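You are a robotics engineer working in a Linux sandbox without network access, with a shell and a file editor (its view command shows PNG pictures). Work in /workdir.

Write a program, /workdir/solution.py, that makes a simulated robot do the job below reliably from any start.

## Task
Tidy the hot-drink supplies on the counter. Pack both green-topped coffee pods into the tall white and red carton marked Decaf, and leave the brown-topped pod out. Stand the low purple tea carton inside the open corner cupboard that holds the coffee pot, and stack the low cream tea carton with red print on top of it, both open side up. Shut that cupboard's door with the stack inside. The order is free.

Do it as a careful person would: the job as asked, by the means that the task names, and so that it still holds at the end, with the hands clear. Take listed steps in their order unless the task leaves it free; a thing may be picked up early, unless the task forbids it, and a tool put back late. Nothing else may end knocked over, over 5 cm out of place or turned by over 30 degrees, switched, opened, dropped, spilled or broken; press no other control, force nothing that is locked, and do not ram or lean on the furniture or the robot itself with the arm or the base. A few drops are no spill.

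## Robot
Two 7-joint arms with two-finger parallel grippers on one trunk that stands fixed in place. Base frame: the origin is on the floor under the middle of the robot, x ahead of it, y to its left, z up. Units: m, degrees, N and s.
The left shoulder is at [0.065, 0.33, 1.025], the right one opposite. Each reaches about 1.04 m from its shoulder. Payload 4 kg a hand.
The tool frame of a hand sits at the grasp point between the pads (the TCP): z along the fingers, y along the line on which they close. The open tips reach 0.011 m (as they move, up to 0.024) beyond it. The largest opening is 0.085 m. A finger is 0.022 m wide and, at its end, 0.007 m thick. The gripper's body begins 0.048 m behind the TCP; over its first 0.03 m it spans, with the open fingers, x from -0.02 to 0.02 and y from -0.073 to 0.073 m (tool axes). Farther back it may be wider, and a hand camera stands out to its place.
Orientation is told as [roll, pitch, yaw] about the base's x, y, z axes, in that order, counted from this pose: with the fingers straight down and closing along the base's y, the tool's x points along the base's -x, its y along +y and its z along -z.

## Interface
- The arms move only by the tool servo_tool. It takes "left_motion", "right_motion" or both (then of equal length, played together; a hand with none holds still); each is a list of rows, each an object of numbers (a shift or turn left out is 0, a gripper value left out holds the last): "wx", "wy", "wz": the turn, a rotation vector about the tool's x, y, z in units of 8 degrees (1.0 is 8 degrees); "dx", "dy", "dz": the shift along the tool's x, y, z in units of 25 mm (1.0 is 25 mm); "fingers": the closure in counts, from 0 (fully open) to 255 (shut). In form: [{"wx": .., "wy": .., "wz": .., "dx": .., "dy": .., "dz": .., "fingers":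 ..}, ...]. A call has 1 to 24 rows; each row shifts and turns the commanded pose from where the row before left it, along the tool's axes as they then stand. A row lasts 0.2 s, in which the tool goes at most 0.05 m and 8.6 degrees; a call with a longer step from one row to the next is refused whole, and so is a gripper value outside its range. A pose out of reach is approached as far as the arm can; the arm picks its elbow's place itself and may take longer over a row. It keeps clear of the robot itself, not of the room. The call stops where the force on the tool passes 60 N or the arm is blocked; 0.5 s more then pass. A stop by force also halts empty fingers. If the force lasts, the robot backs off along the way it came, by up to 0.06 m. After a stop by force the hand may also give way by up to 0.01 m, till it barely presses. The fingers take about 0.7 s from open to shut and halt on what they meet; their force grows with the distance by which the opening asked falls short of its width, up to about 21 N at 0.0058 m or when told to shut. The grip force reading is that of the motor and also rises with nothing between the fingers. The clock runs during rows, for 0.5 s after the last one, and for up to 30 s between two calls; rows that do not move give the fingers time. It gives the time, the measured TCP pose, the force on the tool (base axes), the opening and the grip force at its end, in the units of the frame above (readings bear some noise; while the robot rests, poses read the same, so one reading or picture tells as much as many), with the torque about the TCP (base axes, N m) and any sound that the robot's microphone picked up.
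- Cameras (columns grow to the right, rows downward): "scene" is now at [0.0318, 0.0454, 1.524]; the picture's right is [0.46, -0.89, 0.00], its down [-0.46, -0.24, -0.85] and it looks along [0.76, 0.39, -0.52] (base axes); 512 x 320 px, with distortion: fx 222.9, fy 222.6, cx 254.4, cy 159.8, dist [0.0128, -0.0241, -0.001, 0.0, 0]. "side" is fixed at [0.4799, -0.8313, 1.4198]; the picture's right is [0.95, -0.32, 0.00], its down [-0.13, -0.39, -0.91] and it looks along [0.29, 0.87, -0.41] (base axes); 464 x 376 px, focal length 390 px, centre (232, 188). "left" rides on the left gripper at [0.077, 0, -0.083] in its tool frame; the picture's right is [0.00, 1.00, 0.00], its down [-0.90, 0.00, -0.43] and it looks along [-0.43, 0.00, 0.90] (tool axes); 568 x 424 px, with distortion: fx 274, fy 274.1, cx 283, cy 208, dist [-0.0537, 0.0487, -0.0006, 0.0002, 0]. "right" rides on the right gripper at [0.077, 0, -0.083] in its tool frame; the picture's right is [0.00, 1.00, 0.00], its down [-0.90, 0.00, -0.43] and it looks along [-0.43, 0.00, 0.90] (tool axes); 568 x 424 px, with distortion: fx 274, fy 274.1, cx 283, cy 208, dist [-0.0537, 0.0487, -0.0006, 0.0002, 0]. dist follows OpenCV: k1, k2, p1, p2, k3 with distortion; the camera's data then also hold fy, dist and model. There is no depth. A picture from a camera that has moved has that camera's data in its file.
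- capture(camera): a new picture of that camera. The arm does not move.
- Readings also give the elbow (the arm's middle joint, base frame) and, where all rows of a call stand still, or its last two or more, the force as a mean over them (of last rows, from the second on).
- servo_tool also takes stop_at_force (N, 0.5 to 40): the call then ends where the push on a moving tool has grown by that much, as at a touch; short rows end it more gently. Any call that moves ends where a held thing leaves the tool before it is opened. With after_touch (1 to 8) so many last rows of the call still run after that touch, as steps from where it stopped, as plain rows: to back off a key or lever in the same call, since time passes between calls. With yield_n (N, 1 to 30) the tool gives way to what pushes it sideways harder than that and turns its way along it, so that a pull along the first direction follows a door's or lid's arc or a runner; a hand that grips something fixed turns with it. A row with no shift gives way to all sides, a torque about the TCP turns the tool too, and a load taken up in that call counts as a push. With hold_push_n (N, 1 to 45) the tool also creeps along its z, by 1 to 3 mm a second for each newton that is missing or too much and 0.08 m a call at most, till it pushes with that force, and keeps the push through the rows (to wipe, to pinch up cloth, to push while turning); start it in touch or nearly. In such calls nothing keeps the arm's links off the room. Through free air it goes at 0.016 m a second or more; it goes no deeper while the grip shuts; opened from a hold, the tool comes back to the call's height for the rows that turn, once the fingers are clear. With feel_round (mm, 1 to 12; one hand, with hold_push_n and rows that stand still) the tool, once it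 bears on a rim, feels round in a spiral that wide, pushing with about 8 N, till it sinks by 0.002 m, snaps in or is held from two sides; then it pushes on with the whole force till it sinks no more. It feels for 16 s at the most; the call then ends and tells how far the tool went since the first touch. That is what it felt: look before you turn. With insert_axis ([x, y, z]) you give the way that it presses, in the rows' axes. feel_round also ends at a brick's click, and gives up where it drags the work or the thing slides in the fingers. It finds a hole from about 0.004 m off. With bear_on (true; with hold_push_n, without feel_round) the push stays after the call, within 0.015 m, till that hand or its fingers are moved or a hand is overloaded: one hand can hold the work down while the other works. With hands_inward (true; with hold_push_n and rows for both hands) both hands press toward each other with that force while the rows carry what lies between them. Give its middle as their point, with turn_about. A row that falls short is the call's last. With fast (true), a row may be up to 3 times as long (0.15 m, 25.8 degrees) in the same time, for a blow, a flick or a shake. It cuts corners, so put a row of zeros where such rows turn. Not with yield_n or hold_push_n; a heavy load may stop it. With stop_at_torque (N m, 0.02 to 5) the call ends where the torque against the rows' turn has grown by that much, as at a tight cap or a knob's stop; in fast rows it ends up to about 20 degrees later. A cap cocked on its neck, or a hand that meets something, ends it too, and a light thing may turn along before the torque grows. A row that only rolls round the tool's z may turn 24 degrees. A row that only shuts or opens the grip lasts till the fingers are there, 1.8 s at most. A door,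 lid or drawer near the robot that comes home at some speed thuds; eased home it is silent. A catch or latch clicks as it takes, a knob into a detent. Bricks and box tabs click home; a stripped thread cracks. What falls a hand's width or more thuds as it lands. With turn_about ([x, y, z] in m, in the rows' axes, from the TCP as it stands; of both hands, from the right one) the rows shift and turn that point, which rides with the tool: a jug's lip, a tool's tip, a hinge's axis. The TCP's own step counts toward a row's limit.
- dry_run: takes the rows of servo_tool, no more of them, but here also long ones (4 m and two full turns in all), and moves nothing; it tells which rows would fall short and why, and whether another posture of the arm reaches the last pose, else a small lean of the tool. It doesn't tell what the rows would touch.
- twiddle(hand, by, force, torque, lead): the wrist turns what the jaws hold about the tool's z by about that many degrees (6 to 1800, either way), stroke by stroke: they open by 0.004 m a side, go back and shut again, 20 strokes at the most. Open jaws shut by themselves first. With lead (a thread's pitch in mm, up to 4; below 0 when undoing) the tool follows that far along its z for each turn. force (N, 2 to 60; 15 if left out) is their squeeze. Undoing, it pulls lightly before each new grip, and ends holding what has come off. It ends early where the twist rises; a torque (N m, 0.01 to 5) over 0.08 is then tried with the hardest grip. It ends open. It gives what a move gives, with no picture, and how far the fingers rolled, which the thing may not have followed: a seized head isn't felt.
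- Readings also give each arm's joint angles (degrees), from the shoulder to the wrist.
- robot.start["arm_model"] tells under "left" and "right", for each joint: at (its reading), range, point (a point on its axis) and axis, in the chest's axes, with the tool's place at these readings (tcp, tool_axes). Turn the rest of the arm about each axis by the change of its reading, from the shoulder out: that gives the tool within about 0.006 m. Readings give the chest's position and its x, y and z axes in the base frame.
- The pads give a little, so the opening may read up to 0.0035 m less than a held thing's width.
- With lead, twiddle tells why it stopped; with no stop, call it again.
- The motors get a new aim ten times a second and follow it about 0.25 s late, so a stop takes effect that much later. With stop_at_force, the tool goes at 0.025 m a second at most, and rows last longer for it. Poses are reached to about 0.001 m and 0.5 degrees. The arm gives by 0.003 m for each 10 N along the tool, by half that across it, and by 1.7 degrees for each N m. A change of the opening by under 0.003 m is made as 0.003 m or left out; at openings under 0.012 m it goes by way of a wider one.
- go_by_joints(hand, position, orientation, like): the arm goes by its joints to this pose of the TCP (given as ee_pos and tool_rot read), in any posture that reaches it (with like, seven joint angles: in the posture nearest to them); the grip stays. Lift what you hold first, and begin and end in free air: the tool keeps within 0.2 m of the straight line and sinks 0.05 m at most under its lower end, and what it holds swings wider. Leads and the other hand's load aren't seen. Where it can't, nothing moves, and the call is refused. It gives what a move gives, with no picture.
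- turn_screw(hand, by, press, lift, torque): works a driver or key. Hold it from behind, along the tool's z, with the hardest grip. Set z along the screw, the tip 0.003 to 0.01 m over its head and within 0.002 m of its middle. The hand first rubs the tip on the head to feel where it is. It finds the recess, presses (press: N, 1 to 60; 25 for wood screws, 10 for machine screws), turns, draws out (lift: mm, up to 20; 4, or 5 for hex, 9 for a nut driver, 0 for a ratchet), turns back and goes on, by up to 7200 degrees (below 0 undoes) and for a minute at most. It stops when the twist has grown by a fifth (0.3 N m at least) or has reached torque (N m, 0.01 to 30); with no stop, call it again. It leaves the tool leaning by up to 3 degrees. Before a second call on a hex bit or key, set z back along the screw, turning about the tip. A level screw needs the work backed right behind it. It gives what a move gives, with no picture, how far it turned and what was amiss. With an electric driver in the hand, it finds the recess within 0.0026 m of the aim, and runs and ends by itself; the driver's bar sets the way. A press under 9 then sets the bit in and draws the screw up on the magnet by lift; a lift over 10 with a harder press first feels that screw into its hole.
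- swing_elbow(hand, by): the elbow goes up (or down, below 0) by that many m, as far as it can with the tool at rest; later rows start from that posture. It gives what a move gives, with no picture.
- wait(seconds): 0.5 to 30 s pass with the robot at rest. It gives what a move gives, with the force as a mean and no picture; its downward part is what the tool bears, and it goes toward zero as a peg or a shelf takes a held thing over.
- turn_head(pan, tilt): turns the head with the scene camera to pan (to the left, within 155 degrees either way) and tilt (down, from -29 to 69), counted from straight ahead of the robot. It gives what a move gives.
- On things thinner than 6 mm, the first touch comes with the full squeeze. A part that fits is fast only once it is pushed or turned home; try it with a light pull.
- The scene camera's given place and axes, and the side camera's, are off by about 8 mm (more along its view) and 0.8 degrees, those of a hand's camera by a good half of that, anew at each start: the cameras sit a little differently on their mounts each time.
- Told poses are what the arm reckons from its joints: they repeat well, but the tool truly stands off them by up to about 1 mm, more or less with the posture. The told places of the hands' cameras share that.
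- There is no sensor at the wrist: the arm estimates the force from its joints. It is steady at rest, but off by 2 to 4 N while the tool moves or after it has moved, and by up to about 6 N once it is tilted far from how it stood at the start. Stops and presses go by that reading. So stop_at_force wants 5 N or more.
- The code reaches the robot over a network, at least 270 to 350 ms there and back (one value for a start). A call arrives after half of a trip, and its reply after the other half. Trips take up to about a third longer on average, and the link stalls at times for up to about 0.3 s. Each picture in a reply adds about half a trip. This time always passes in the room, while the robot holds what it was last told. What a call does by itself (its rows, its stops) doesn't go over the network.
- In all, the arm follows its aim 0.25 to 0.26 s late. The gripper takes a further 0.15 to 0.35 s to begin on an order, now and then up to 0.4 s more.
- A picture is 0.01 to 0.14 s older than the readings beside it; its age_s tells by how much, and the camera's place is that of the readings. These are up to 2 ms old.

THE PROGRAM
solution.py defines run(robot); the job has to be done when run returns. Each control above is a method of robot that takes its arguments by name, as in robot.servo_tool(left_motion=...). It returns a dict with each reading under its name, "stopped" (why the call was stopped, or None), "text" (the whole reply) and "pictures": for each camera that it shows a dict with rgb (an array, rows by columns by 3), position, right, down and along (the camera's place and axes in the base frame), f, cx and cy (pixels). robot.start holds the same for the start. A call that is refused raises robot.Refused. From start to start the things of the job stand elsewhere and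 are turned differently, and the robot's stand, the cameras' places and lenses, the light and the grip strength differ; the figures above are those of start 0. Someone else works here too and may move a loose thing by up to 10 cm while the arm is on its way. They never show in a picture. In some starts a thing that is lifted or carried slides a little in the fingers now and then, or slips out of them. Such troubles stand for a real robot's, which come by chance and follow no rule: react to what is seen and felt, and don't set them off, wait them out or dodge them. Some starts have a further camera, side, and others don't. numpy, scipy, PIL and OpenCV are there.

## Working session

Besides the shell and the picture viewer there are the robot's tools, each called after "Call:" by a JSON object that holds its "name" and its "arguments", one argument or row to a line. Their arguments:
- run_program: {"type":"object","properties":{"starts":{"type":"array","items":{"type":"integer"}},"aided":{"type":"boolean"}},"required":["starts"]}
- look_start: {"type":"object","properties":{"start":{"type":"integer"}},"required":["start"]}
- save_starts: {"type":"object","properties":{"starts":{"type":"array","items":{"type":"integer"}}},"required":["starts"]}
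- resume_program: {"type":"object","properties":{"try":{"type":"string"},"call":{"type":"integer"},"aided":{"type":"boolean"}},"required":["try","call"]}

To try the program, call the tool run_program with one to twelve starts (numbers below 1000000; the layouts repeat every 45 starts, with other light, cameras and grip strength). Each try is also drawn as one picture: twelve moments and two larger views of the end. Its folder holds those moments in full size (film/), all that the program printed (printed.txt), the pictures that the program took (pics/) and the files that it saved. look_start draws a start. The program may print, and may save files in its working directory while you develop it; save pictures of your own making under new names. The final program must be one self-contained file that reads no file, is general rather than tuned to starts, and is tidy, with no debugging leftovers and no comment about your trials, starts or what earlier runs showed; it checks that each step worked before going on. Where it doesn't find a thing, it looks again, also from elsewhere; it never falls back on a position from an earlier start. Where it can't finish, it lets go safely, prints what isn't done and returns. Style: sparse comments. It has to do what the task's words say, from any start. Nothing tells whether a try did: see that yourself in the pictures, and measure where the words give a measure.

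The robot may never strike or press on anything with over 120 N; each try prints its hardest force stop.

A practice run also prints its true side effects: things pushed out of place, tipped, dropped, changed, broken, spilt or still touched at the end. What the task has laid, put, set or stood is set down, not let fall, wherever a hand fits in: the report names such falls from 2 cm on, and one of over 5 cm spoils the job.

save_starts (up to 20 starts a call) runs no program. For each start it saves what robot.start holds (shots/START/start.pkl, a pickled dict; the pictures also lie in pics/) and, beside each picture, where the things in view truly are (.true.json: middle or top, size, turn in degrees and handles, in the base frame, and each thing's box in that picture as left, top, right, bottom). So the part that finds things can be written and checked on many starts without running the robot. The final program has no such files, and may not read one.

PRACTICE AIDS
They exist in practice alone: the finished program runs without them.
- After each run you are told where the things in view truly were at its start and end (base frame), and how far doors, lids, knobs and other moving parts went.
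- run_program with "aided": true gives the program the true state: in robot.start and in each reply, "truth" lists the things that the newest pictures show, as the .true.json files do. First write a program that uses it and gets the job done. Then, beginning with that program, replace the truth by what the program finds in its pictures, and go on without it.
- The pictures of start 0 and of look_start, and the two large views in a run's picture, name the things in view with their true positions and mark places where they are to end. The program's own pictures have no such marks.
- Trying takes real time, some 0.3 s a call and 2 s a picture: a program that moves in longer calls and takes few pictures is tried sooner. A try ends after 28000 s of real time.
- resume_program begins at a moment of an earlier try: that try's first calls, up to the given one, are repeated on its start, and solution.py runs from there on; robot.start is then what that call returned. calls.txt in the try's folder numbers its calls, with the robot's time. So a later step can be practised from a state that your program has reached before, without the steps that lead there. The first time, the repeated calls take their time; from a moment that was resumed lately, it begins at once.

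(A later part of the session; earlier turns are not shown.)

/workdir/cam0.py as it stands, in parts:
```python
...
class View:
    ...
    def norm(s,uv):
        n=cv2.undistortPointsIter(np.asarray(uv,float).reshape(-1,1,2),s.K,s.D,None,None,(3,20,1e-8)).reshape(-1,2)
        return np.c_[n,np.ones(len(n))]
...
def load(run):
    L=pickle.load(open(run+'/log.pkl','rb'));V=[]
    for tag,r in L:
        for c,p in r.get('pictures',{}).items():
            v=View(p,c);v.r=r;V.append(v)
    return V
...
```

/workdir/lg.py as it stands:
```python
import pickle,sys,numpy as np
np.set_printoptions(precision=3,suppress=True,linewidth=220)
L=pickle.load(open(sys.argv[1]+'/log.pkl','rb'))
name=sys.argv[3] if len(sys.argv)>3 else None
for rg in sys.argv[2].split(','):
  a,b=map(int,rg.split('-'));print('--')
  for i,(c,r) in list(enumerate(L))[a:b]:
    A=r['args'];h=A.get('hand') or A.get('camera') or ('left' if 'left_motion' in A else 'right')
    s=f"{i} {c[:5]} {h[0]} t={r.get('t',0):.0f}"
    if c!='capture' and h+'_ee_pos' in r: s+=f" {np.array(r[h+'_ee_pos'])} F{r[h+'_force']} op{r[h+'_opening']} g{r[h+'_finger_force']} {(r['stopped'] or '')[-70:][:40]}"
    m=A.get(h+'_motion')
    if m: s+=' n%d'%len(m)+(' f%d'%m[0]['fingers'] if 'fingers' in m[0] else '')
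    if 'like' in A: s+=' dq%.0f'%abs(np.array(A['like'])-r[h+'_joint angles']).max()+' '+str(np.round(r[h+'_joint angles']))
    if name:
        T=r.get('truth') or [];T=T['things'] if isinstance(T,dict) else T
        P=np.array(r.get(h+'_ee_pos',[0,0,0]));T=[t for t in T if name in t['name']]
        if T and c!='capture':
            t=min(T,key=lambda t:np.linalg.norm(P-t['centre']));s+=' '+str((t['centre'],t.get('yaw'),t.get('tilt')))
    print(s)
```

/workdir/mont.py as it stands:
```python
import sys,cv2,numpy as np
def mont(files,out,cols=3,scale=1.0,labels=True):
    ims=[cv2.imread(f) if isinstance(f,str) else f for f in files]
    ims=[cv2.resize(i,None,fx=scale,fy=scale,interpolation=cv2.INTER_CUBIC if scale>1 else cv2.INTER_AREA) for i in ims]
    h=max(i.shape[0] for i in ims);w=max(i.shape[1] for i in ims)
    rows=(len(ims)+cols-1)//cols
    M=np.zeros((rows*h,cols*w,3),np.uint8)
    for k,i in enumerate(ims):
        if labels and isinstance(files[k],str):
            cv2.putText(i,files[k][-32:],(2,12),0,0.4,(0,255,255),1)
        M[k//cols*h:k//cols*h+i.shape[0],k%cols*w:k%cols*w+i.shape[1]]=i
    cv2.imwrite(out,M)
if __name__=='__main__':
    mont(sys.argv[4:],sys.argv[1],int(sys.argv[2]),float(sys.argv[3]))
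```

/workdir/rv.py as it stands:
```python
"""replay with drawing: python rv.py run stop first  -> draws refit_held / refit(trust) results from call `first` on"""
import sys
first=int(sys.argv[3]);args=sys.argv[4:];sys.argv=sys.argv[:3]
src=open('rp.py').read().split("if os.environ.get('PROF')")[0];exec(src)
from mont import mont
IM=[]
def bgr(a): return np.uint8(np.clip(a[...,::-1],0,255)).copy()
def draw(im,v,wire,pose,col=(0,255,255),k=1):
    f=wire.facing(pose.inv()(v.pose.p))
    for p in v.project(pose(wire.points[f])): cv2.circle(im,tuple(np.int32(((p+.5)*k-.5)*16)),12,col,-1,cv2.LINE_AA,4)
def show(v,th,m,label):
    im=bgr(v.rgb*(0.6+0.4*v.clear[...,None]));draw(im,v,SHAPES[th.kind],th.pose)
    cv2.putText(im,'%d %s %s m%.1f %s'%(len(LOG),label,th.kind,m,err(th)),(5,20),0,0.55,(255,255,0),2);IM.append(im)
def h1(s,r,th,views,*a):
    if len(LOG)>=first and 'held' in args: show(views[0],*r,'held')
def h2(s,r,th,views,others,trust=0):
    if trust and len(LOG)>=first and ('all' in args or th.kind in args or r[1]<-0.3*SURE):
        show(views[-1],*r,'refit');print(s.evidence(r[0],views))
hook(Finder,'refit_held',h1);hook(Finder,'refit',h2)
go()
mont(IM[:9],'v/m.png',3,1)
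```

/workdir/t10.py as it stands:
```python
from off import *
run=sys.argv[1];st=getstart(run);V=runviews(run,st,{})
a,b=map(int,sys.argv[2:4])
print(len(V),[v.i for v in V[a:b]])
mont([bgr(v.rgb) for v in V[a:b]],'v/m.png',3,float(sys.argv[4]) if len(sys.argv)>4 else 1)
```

```bash
cd /workdir; timeout 400 python rv.py runs/019_start0 86 80 purple 2>&1 | tail -8 | cut -c1-200; python lg.py runs/019_start26 342-366; python lg.py runs/019_start40 243-251; python lg.py runs/019_start8 186-193
```

```text
[79 t221 r38] move purple carton OnShelf left 32 0.085 0.11
(np.float64(680.4964379026911), np.float64(0.26563388148988987), np.float32(0.13756794), np.float64(0.06711409395973154))
[81 t225 r38]    follow purple m2.9 e[-22  -1   0]0 MOVED
[81 t225 r39] move purple carton OnShelf left 25 0.085 0.18
(np.float64(829.9653983864023), np.float64(0.2323467029294649), np.float32(0.011284722), np.float64(0.0))
[83 t228 r39]    follow purple m2.2 e[-22  -1   0]1 
(np.float64(884.4003055486069), np.float64(0.23886940766787917), np.float32(0.0), np.float64(0.0))
[85 t230 r39]    follow purple m2.5 e[-22  -1   0]1 
--
342 captu l t=0
343 servo l t=910 [0.464 0.406 1.168] F[3.6, -2.8, 4.7] op0.0 g33.4  n1 f255
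344 servo l t=915 [0.497 0.33  1.102] F[0.8, -3.9, 1.6] op0.0 g33.4  n6
345 servo l t=918 [0.497 0.33  1.102] F[0.8, -3.8, 1.6] op0.0848 g0.0  n1 f0
346 captu l t=0
347 servo l t=923 [0.497 0.329 1.102] F[1.2, -3.8, 1.1] op0.0 g33.0  n1 f255
348 go_by l t=928 [0.376 0.282 1.146] F[1.3, -2.1, 1.5] op0.0 g32.8  dq1 [  28.  -15.  -19.  118.   46.   70. -128.]
349 go_by l t=931 [0.219 0.242 1.103] F[1.3, -0.5, 3.4] op0.0 g33.2  dq3 [   4.  -50.  -29.  128.    3.   64. -103.]
350 go_by l t=935 [0.123 0.494 1.138] F[1.7, -1.7, 5.0] op0.0 g32.7  dq27 [ -2. -74.  28. 122.  17.  74. -96.]
351 servo l t=943 [0.409 0.384 1.152] F[0.0, -2.2, 3.0] op0.0 g32.8  n24
352 servo l t=948 [0.497 0.329 1.103] F[1.4, -4.4, 2.6] op0.0 g33.1  n14
353 servo l t=950 [0.498 0.329 1.103] F[1.2, -4.1, 2.5] op0.0851 g0.1  n1 f0
354 captu l t=0
355 servo l t=961 [0.497 0.329 1.103] F[0.5, -4.8, 3.2] op0.0 g33.3  n1 f255
356 go_by l t=970 [0.42  0.412 1.152] F[1.3, -3.3, 2.0] op0.0 g33.0  dq0 [ 24. -11.  -1. 118.  54.  66. -17.]
357 go_by l t=972 [0.365 0.356 1.117] F[1.9, -2.1, 3.7] op0.0 g33.0  dq0 [ 14. -19.  -6. 119.  30.  61.  16.]
358 go_by l t=975 [0.154 0.314 1.144] F[1.0, -0.7, 1.9] op0.0 g33.2  dq1 [ 19. -34. -22. 112.  13. 100.  48.]
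359 go_by l t=979 [-0.118  0.573  1.102] F[1.0, -2.5, -0.9] op0.0 g32.9  dq30 [-51. -71.  46. 128.  34.  53.  97.]
360 go_by l t=983 [0.178 0.541 1.12 ] F[1.7, 0.7, 3.8] op0.0 g32.6  dq1 [  4. -68.  30. 130.  29.  60.  92.]
361 servo l t=985 [0.195 0.52  1.119] F[0.1, -2.2, 3.8] op0.0 g33.3  n4
362 servo l t=990 [0.363 0.393 1.12 ] F[0.3, -3.4, 4.6] op0.0 g32.9  n24
363 servo l t=993 [0.459 0.374 1.121] F[1.1, -2.5, 3.4] op0.0 g33.1  n11
364 servo l t=995 [0.397 0.372 1.119] F[2.1, -3.8, 3.5] op0.0 g33.0  n5
365 servo l t=999 [0.31  0.331 1.301] F[1.3, 0.6, 1.6] op0.0 g33.5  n16
--
243 captu l t=0
244 servo l t=610 [0.508 0.502 1.168] F[0.9, 0.2, -0.6] op0.0 g19.9  n1 f255
245 go_by l t=616 [0.382 0.534 1.21 ] F[-0.2, -0.9, 0.6] op0.0 g20.4  dq0 [ 31. -35.  22. 123.  62.  54. -12.]
246 go_by l t=619 [0.16  0.371 1.208] F[0.1, -0.6, 1.2] op0.0 g19.5  dq42 [ 67. -66. -40. 127.  39.  99.   7.]
247 go_by l t=625 [0.065 0.621 1.213] F[2.7, -1.3, -2.0] op0.0 g20.5  dq49 [-27. -69.  35. 128.  25.  39. 104.]
248 servo l t=628 [0.225 0.643 1.121] F[-1.8, 0.1, 0.4] op0.0 g20.3  n9
249 servo l t=630 [0.24  0.621 1.12 ] F[-2.4, 0.3, 0.3] op0.0 g20.5  n4
250 servo l t=636 [0.407 0.492 1.121] F[-2.8, -1.0, 0.7] op0.0 g20.5  n24
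--
186 servo l t=488 [0.459 0.405 1.168] F[-0.1, 0.5, -0.3] op0.0 g34.2  n1 f255
187 go_by l t=491 [0.455 0.427 1.177] F[-0.1, 0.1, -1.0] op0.0 g34.6  dq1 [  11.  -12.   -8.  120.   62.   54. -105.]
188 go_by l t=493 [0.427 0.384 1.133] F[-0.9, -0.2, -0.3] op0.0 g34.9  dq0 [ 15. -23.   6. 128.  39.  34. -83.]
189 go_by l t=497 [0.145 0.233 1.142] F[0.0, 1.4, -0.5] op0.0 g34.5  dq1 [ 19. -69.  -5. 128. -10.  70. -31.]
190 go_by l t=500 [0.122 0.466 1.115] F[-0.5, 0.8, -1.4] op0.0 g34.8  dq32 [-14. -75.  36. 128.   6.  70. -12.]
191 go_by l t=503 [0.178 0.539 1.12 ] F[-0.3, -0.3, -1.3] op0.0 g34.6  dq2 [ 27. -77.  15. 129.  43.  79. -25.]
192 servo l t=505 [0.195 0.518 1.119] F[0.5, -0.2, -0.5] op0.0 g34.0  n4
```

View /workdir/v/m.png

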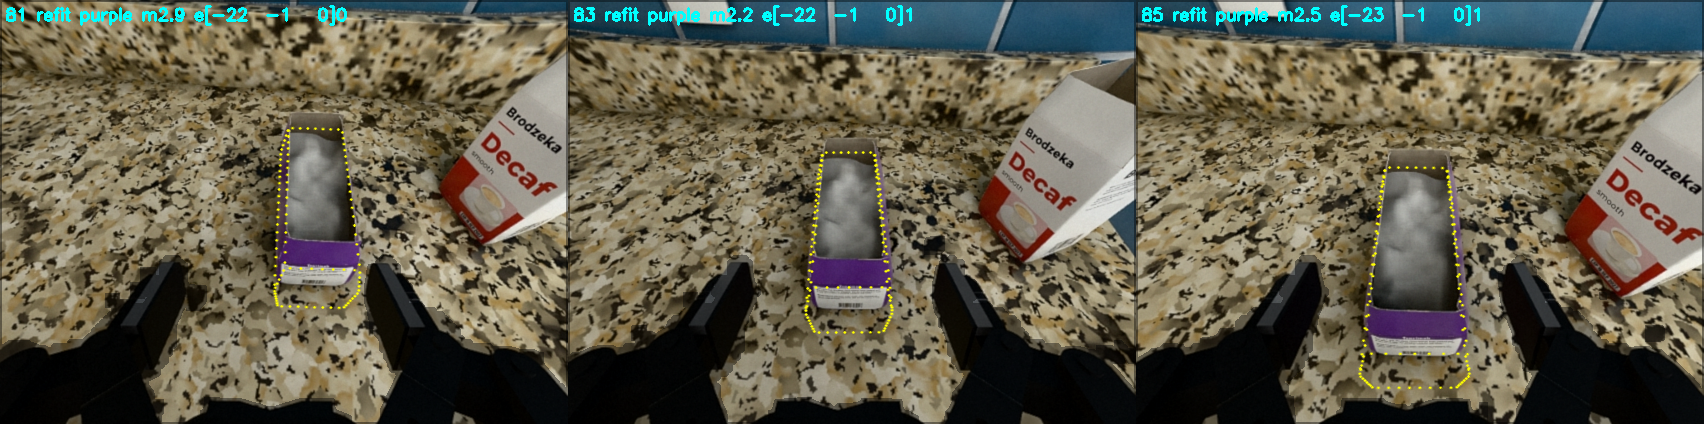

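```bash
cd /workdir; cat > mv.py <<'EOF'
import pickle,sys,numpy as np
for run in sys.argv[1:]:
    L=pickle.load(open(run+'/log.pkl','rb'));last={}
    for i,(c,r) in enumerate(L):
        T=r.get('truth') or [];T=T['things'] if isinstance(T,dict) else T
        for t in T:
            if 'centre' not in t or t['name'][:3] in('mic','app','gas'): continue
            k=t.get('id') or (t['name'],)
            p=np.array(t['centre']);P=last.setdefault(t['name'],[])
            if not any(np.linalg.norm(p-q)<0.012 for q in P):
                if P and c!='capture':
                    d=min(np.linalg.norm(p-r[h+'_ee_pos']) for h in('left','right'));g=max(r['left_finger_force'],r['right_finger_force'])
                    if p[2]<0.97 and (g<2 or d>0.12) and i>25: print(run,i,t['name'],p,t['yaw'],'tcp dist %.2f'%d,'from',min(P,key=lambda q:np.linalg.norm(p-q)))
                P.append(p)
EOF
python mv.py runs/019_start{0,8,26,40} runs/018_start24; grep -n MOVED runs/019*/printed.txt; grep -c "low merit" runs/019*/printed.txt; grep -h "low merit" runs/019*/printed.txt | awk '{print $6}' | sort | uniq -c;  python lg.py runs/019_start0 76-82 "tea box"
```

```text
runs/019_start0 47 decaf coffee pod [ 0.943 -0.311  0.913] -80.0 tcp dist 0.15 from [ 0.941 -0.316  1.042]
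runs/019_start0 70 decaf coffee pod [ 0.928 -0.309  0.913] -84.0 tcp dist 0.15 from [ 0.943 -0.311  0.913]
runs/019_start0 70 decaf coffee pod [ 0.95  -0.321  0.953] 7.0 tcp dist 0.11 from [ 0.943 -0.311  0.913]
runs/019_start0 77 tea box [ 0.87  -0.091  0.929] -174.0 tcp dist 0.15 from [ 0.838 -0.057  0.929]
runs/019_start8 31 decaf coffee pod [ 0.716 -0.151  0.91 ] 104.0 tcp dist 0.08 from [ 0.717 -0.221  0.91 ]
runs/019_start8 79 decaf coffee pod [ 0.884 -0.193  0.913] 80.0 tcp dist 0.15 from [ 0.888 -0.185  1.041]
runs/019_start8 158 decaf coffee pod [ 0.889 -0.191  0.952] 121.0 tcp dist 0.11 from [ 0.884 -0.193  0.913]
runs/019_start26 63 decaf coffee pod [ 0.81  -0.009  0.913] -46.0 tcp dist 0.15 from [ 0.812 -0.02   1.044]
runs/019_start26 86 decaf coffee pod [ 0.815 -0.007  0.952] -132.0 tcp dist 0.11 from [ 0.81  -0.009  0.913]
runs/019_start26 129 tea box [0.643 0.302 0.929] 58.0 tcp dist 0.07 from [0.638 0.269 0.929]
runs/019_start26 186 tea box [0.891 0.117 0.929] -96.0 tcp dist 0.13 from [0.91  0.07  0.929]
runs/019_start40 49 decaf coffee pod [0.848 0.085 0.913] 143.0 tcp dist 0.16 from [0.912 0.008 0.91 ]
runs/019_start40 74 decaf coffee pod [0.843 0.105 0.953] -86.0 tcp dist 0.11 from [0.848 0.085 0.913]
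runs/018_start24 27 decaf coffee pod [ 0.514 -0.418  0.91 ] 50.0 tcp dist 0.10 from [ 0.539 -0.468  0.91 ]
runs/018_start24 111 decaf coffee pod [ 0.468 -0.745  0.913] 58.0 tcp dist 0.16 from [ 0.46  -0.74   1.043]
runs/018_start24 175 decaf coffee pod [ 0.467 -0.723  0.956] 119.0 tcp dist 0.11 from [ 0.468 -0.745  0.913]
runs/019_start0/printed.txt:33:[79 t221 r447]    follow purple m-5.2 e[-21  21   0]2 MOVED
runs/019_start0/printed.txt:35:[81 t225 r455]    follow purple m2.9 e[-22  -1   0]0 MOVED
runs/019_start40/printed.txt:8:[30 t125 r249]    follow cream m-0.4 e[111 -17   0]13 MOVED
runs/019_start40/printed.txt:30:[67 t190 r384]    follow cream m-4.1 e[-1  0  0]0 MOVED
runs/019_start0/printed.txt:1
runs/019_start14/printed.txt:1
runs/019_start26/printed.txt:0
runs/019_start40/printed.txt:2
runs/019_start5/printed.txt:2
runs/019_start8/printed.txt:3
      2 brown
      2 cream
      3 green
      2 purple
--
76 servo l t=219 [0.672 0.015 1.148] F[-1.7, 0.7, 2.5] op0.0852 g0.1  n24 ([0.653, 0.056, 0.929], -121.0, 0)
77 servo l t=221 [ 0.747 -0.067  1.018] F[-1.6, 1.9, 2.6] op0.0852 g0.0  n8 ([0.87, -0.091, 0.929], -174.0, 0)
78 captu l t=0
79 servo l t=225 [ 0.789 -0.109  1.015] F[-2.2, 0.9, 2.8] op0.0852 g0.1  n3 ([0.905, -0.127, 0.929], -176.0, 0)
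80 captu l t=0
81 servo l t=228 [ 0.797 -0.134  1.015] F[0.2, 2.4, 0.8] op0.0852 g0.0  n2 ([0.905, -0.127, 0.929], -176.0, 0)
```

```bash
cd /workdir; grep -h "low merit" runs/019*/printed.txt; sed -i "s#mont(IM\[:9\],'v/m.png',3,1)#pickle.dump(IM,open('/tmp/im_%s.pkl'%RUN.split('start')[-1],'wb'));mont(IM[:9],'v/m.png',3,1)#" rv.py; (timeout 500 python rv.py runs/019_start40 68 25 2>&1 | grep -E "^\(|MOVED" | cut -c1-200) & (timeout 500 python rv.py runs/019_start8 80 25 2>&1 | grep -E "^\(|MOVED" | cut -c1-200); wait; python -c "
import pickle
from mont import mont
mont((pickle.load(open('/tmp/im_40.pkl','rb'))+pickle.load(open('/tmp/im_8.pkl','rb')))[:9],'v/m.png',3,1)"
```

```text
[79 t221 r447]    low merit purple -5.2 e[-62  65   0]1
[1062 t2745 r4953]    low merit purple -0.9 e[-2 -1  2]0
[30 t125 r249]    low merit cream -0.4 e[-1  0  0]0
[67 t190 r384]    low merit cream -4.1 e[111 -17   0]13
[862 t2221 r3994]    low merit brown -2.1 e[0 0 0]
[864 t2223 r3998]    low merit brown -0.4 e[0 0 0]
[63 t212 r432]    low merit green -2.7 e[0 0 0]
[65 t214 r438]    low merit green -2.3 e[0 0 0]
[72 t225 r462]    low merit green -1.4 e[0 0 0]
(np.float64(184.19210194539968), np.float64(0.0965650088041716), np.float32(0.0), np.float64(0.0))
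[30 t125 r35]    follow cream m-0.4 e[111 -17   0]13 MOVED
(np.float64(372.8888578246242), np.float64(0.0664417451403816), np.float32(0.0), np.float64(0.5882352941176471))
[67 t190 r40]    follow cream m-4.1 e[-1  0  0]0 MOVED
(np.float64(60.119834590497014), np.float64(0.22399976547307515), None, np.float64(0.6956521739130435))
(np.float64(81.37816699370414), np.float64(0.27597925778798904), None, np.float64(0.7073170731707317))
(np.float64(62.31877697685135), np.float64(0.21679150003248554), None, np.float64(0.5333333333333333))
```

View /workdir/v/m.png

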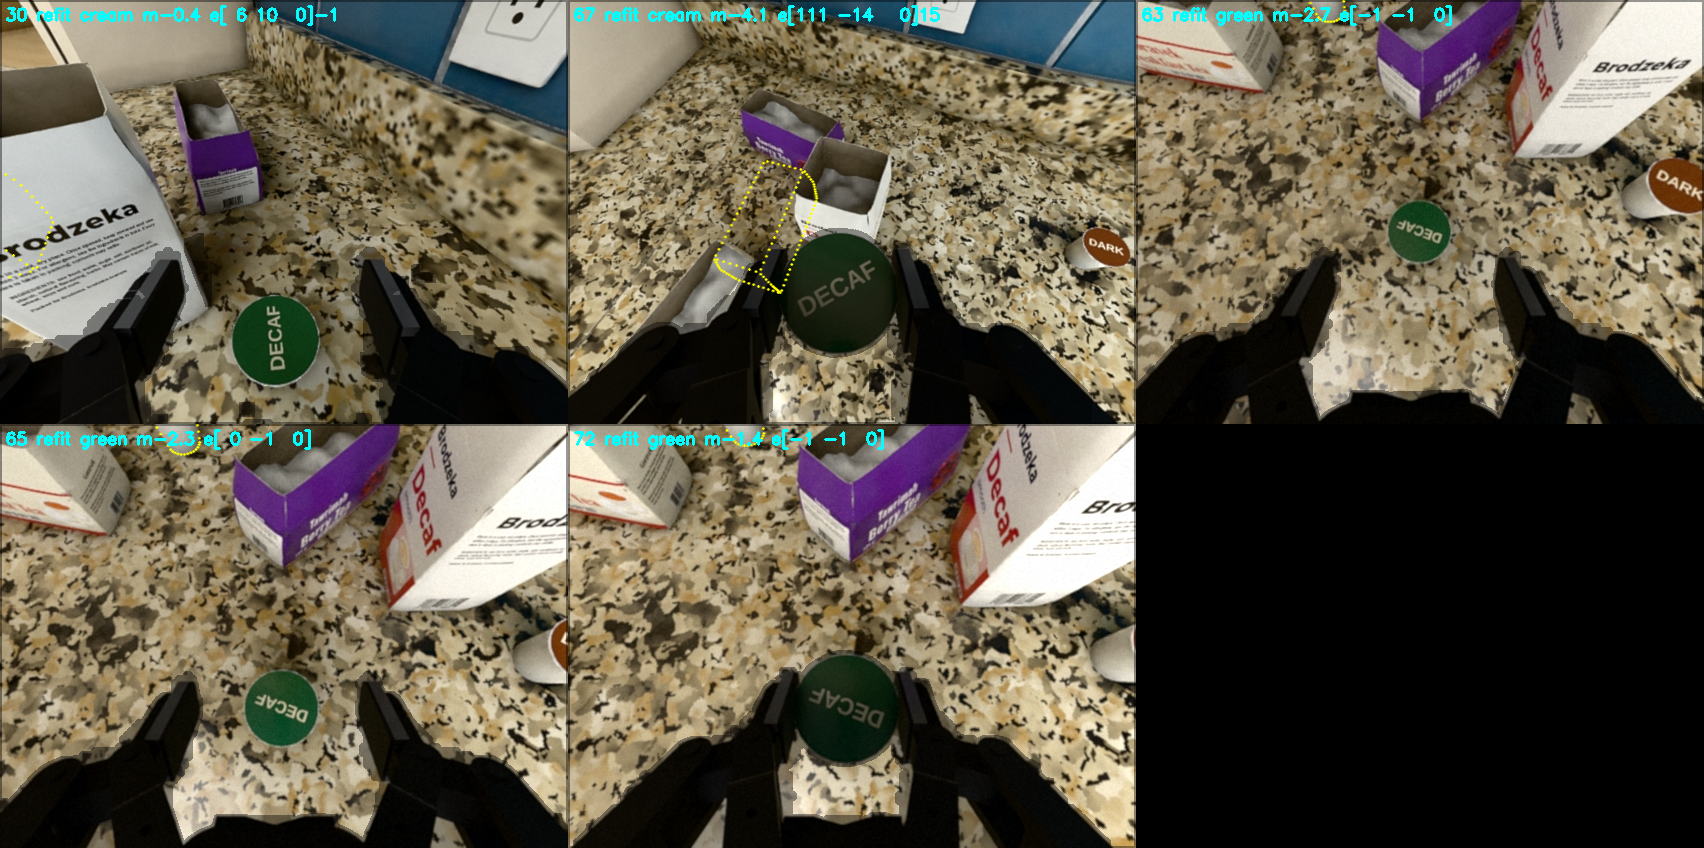

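```bash
cd /workdir; for s in 26 8 40; do echo == $s; cut -c1-120 runs/019_start$s/printed.txt | grep -v -E "stock|follow.*[^D] $|low merit|hold m" | sed 's/; the commanded.*//' | head -32; done; python lg.py runs/019_start26 124-131 "tea box"; python lg.py runs/019_start26 183-188 "tea box"
```

```text
== 26
[19 t55 r100] room e [ 3. -6.] -0.1
[24 t75 r133] room e [2. 3.] 0.5
[43 t162 r358] move green pod IntoDecaf left 28 0.078 0.55
[54 t202 r419]    squeeze m6.6 0.0479 18.0
[62 t220 r463]    descend None
[64 t223 r471]    heard thud
[67 t227 r482] move green pod IntoDecaf left 28 0.078 0.40
[77 t245 r521]    squeeze m6.2 0.0485 17.3
[85 t262 r566]    descend None
[90 t268 r583] move purple carton OnWorktop right 39 0.085 0.41
[102 t299 r641]    squeeze m5.8 0.0644 17.9
[111 t312 r679]    descend 0
[115 t317 r693] move purple carton OnShelf left 39 0.085 0.38
[127 t347 r747]    squeeze m4.7 0.0644 17.5
the left arm was stopped in row 5 (left hand): the held thing left the tool
[175 t496 r1042] move purple carton OnWorktop left 30 0.04 1.53
[184 t527 r1097]    squeeze m4.1 0.002 34.6
the left arm was stopped (left hand): the held thing left the tool
[214 t598 r1236] move purple carton OnWorktop left 45 0.04 1.37
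[222 t623 r1280]    squeeze m6.5 0.002 35.3
[232 t648 r1349]    descend 4
[236 t652 r1360] move purple carton OnShelf left 39 0.085 0.54
[246 t673 r1396]    squeeze m5.1 0.0617 24.5
the left hand was stopped in row 1 (left hand): the held thing left the tool
[272 t739 r1526] move purple carton OnShelf left 39 0.085 0.24
[283 t768 r1577]    squeeze m5.3 0.0611 22.4
[292 t789 r1631]    descend -9
[296 t796 r1645] move cream carton OnPurple left 39 0.085 0.13
[305 t812 r1673]    squeeze m4.4 0.0644 17.8
[316 t833 r1733]    descend -2
[343 t901 r1858] door left [0.   0.65 0.   1.2  0.  ]
there is no free way for the left arm
== 8
[19 t54 r100] room e [ 2. -4.] -0.1
[24 t79 r146] room e [-2.  3.] -0.2
[24 t79 r212] move green pod IntoDecaf right 48 0.078 0.44
the green pod is not between the fingers
[58 t195 r404] move green pod IntoDecaf right 48 0.078 0.45
[70 t224 r455]    squeeze m6.2 0.0485 17.2
[78 t239 r494]    descend None
[80 t241 r502]    heard thud
[83 t245 r513] move purple carton OnShelf left 39 0.085 0.38
[95 t275 r568]    squeeze m5.6 0.0641 14.1
[104 t296 r623]    descend -4
[108 t303 r639] move cream carton OnPurple left 39 0.085 0.43
[117 t322 r677]    squeeze m6.2 0.0643 19.3
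[132 t355 r768]    descend -1
[136 t362 r784] move green pod IntoDecaf right 38 0.078 0.44
[148 t392 r834]    squeeze m6.0 0.048 16.0
[157 t411 r883]    descend None
[159 t413 r890]    heard thud
[186 t480 r1018] door left [0.   0.65 0.   1.2  0.3 ]
[191 t500 r1055]    travel missed left go_by_joints None
[197 t524 r1117]    heard click
[198 t526 r1121] door at 0.0
[201 t531 r1131] door seen 0.0
Done.
[202 t537 r1140] end
== 40
[19 t66 r112] room e [ 2. -5.] -0.2
[23 t79 r141] room e [-4.  2.] -0.4
[23 t79 r185] move green pod IntoDecaf right 20 0.078 1.03
[30 t125 r249]    follow cream m-0.4 e[111 -17   0]13 MOVED
[31 t128 r253] move green pod IntoDecaf right 20 0.078 0.51
[40 t140 r278]    squeeze m6.9 0.0484 17.7
[48 t156 r313]    descend None
[50 t158 r318]    heard thud
[53 t163 r328] move green pod IntoDecaf right 38 0.078 0.31
[63 t182 r362]    squeeze m6.0 0.0484 18.0
[67 t190 r384]    follow cream m-4.1 e[-1  0  0]0 MOVED
[73 t202 r411]    descend None
[78 t208 r428] move purple carton OnWorktop left 45 0.04 1.65
[90 t240 r489]    squeeze m6.0 0.002 19.5
[100 t260 r543]    descend 4
[104 t265 r553] move purple carton OnShelf left 46 0.085 0.56
[113 t285 r590]    squeeze m5.2 0.0636 20.2
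the left hand was stopped in row 1 (left hand): the held thing left the tool
[138 t342 r707] move purple carton OnShelf left 46 0.085 0.52
[151 t384 r777]    squeeze m5.6 0.0644 10.7
[160 t405 r832]    descend -4
[164 t412 r848] move cream carton OnPurple left 32 0.085 0.36
[172 t428 r878]    squeeze m4.0 0.0644 22.1
the left hand was stopped in row 2 (left hand): the held thing left the tool
[198 t489 r996] move cream carton OnPurple left 32 0.085 0.39
[207 t514 r1039]    squeeze m4.6 0.0648 11.2
[218 t538 r1102]    descend -1
[244 t600 r1221] door left [0.   0.65 1.57 1.2  0.  ]
[247 t619 r1255]    travel missed left go_by_joints None
[248 t625 r1267]    travel missed left go_by_joints None
[254 t650 r1324]    heard click
[255 t652 r1329] door at 0.0
--
124 servo l t=344 [0.612 0.225 0.941] F[0.9, -4.0, 2.0] op0.068 g0.0  n1 f51 ([0.637, 0.268, 0.929], 60.0, 0)
125 servo l t=346 [0.612 0.225 0.941] F[1.7, -4.4, 2.4] op0.066 g2.2  n1 f61 ([0.637, 0.269, 0.929], 60.0, 0)
126 servo l t=347 [0.612 0.224 0.941] F[1.1, -4.6, 3.5] op0.0644 g17.5  n1 f71 ([0.637, 0.269, 0.929], 60.0, 0)
127 servo l t=349 [0.611 0.226 0.986] F[0.9, -3.4, -0.4] op0.0644 g17.2  n5 ([0.636, 0.27, 0.974], 60.0, 1)
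128 captu l t=0
129 servo l t=351 [0.619 0.318 0.991] F[1.2, -2.1, 3.0] op0.0617 g0.1 e held thing left the tool; the commande n12 ([0.643, 0.302, 0.929], 58.0, 0)
130 servo l t=353 [0.619 0.318 0.991] F[1.6, -2.7, 2.8] op0.0851 g0.1  n1 f0 ([0.643, 0.302, 0.929], 58.0, 0)
--
183 servo l t=527 [0.907 0.134 0.972] F[0.7, -0.2, 5.2] op0.002 g34.6  n1 f255 ([0.911, 0.07, 0.932], -89.0, 2)
184 servo l t=530 [0.907 0.134 1.017] F[0.9, -1.3, 3.9] op0.002 g34.6  n5 ([0.911, 0.069, 0.978], -89.0, 3)
185 captu l t=0
186 go_by l t=533 [0.88  0.188 1.033] F[2.5, 0.0, 6.2] op0.0 g29.1 e held thing left the tool; the commande dq10 [  8.  43.  -5.  75.  75.   6. -68.] ([0.891, 0.117, 0.929], -96.0, 0)
187 servo l t=535 [0.88  0.184 1.032] F[2.2, -0.3, 5.0] op0.0399 g0.1  n1 f135 ([0.891, 0.117, 0.929], -96.0, 0)
```

```bash
cd /workdir; grep -E "stock" runs/019_start26/printed.txt | cut -c1-330; python t10.py runs/019_start26 0 9 1
```

```text
[24 t75 r211] stock 9 views; purple [ 0.24 -0.08  0.93] e[ 1 -2  0]0; decaf [ 0.34 -0.25  0.96] e[ 1 -2  0]-1; brown [ 0.32 -0.53  0.91] e[ 1 -2  0]; green [ 0.1  -0.48  0.91] e[ 1 -2  0]; green [ 0.07 -0.3   0.91] e[ 1 -1  0]
[43 t162 r356] stock 16 views; purple [ 0.24 -0.08  0.93] e[ 0 -1  0]2; decaf [ 0.34 -0.25  0.96] e[ 2 -2  0]-1; brown [ 0.32 -0.53  0.91] e[ 1 -2  0]; green [ 0.1  -0.48  0.91] e[ 1 -2  0]; green [ 0.07 -0.3   0.91] e[ 1 -1  0]
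[156 t421 r899] stock 9 views; decaf [ 0.34 -0.25  0.96] e[ 2 -1  0]-1; brown [ 0.32 -0.53  0.91] e[ 1 -1  0]; cream [0.18 0.07 0.93] e[0 0 0]0
[175 t496 r1040] stock 16 views; decaf [ 0.34 -0.25  0.96] e[ 1 -1  0]-1; brown [ 0.32 -0.53  0.91] e[ 1 -1  0]; cream [0.18 0.07 0.93] e[ 0 -1  0]0; purple [ 0.44 -0.16  0.93] e[1 0 0]1
[214 t598 r1233] stock 9 views; decaf [ 0.34 -0.25  0.96] e[ 2 -1  0]-1; brown [ 0.32 -0.53  0.91] e[ 1 -1  0]; cream [0.18 0.07 0.93] e[-1 -1  0]0; purple [ 0.42 -0.11  0.93] e[1 0 0]2
[272 t739 r1525] stock 9 views; decaf [ 0.34 -0.25  0.96] e[ 2 -1  0]-1; brown [ 0.32 -0.53  0.91] e[ 1 -1  0]; cream [0.18 0.07 0.93] e[-1 -1  0]0; purple [ 0.1  -0.36  0.93] e[0 0 0]-0
[343 t901 r1854] stock 9 views; decaf [ 0.34 -0.25  0.96] e[ 2 -1  0]-1; brown [ 0.32 -0.53  0.91] e[ 1 -1  0]; cream [0.27 0.39 1.03] e[ 0 -1 -1]0; purple [0.26 0.39 0.95] e[-7 -8  2]1
119 [4, 6, 10, 12, 14, 16, 18, 21, 23]
```

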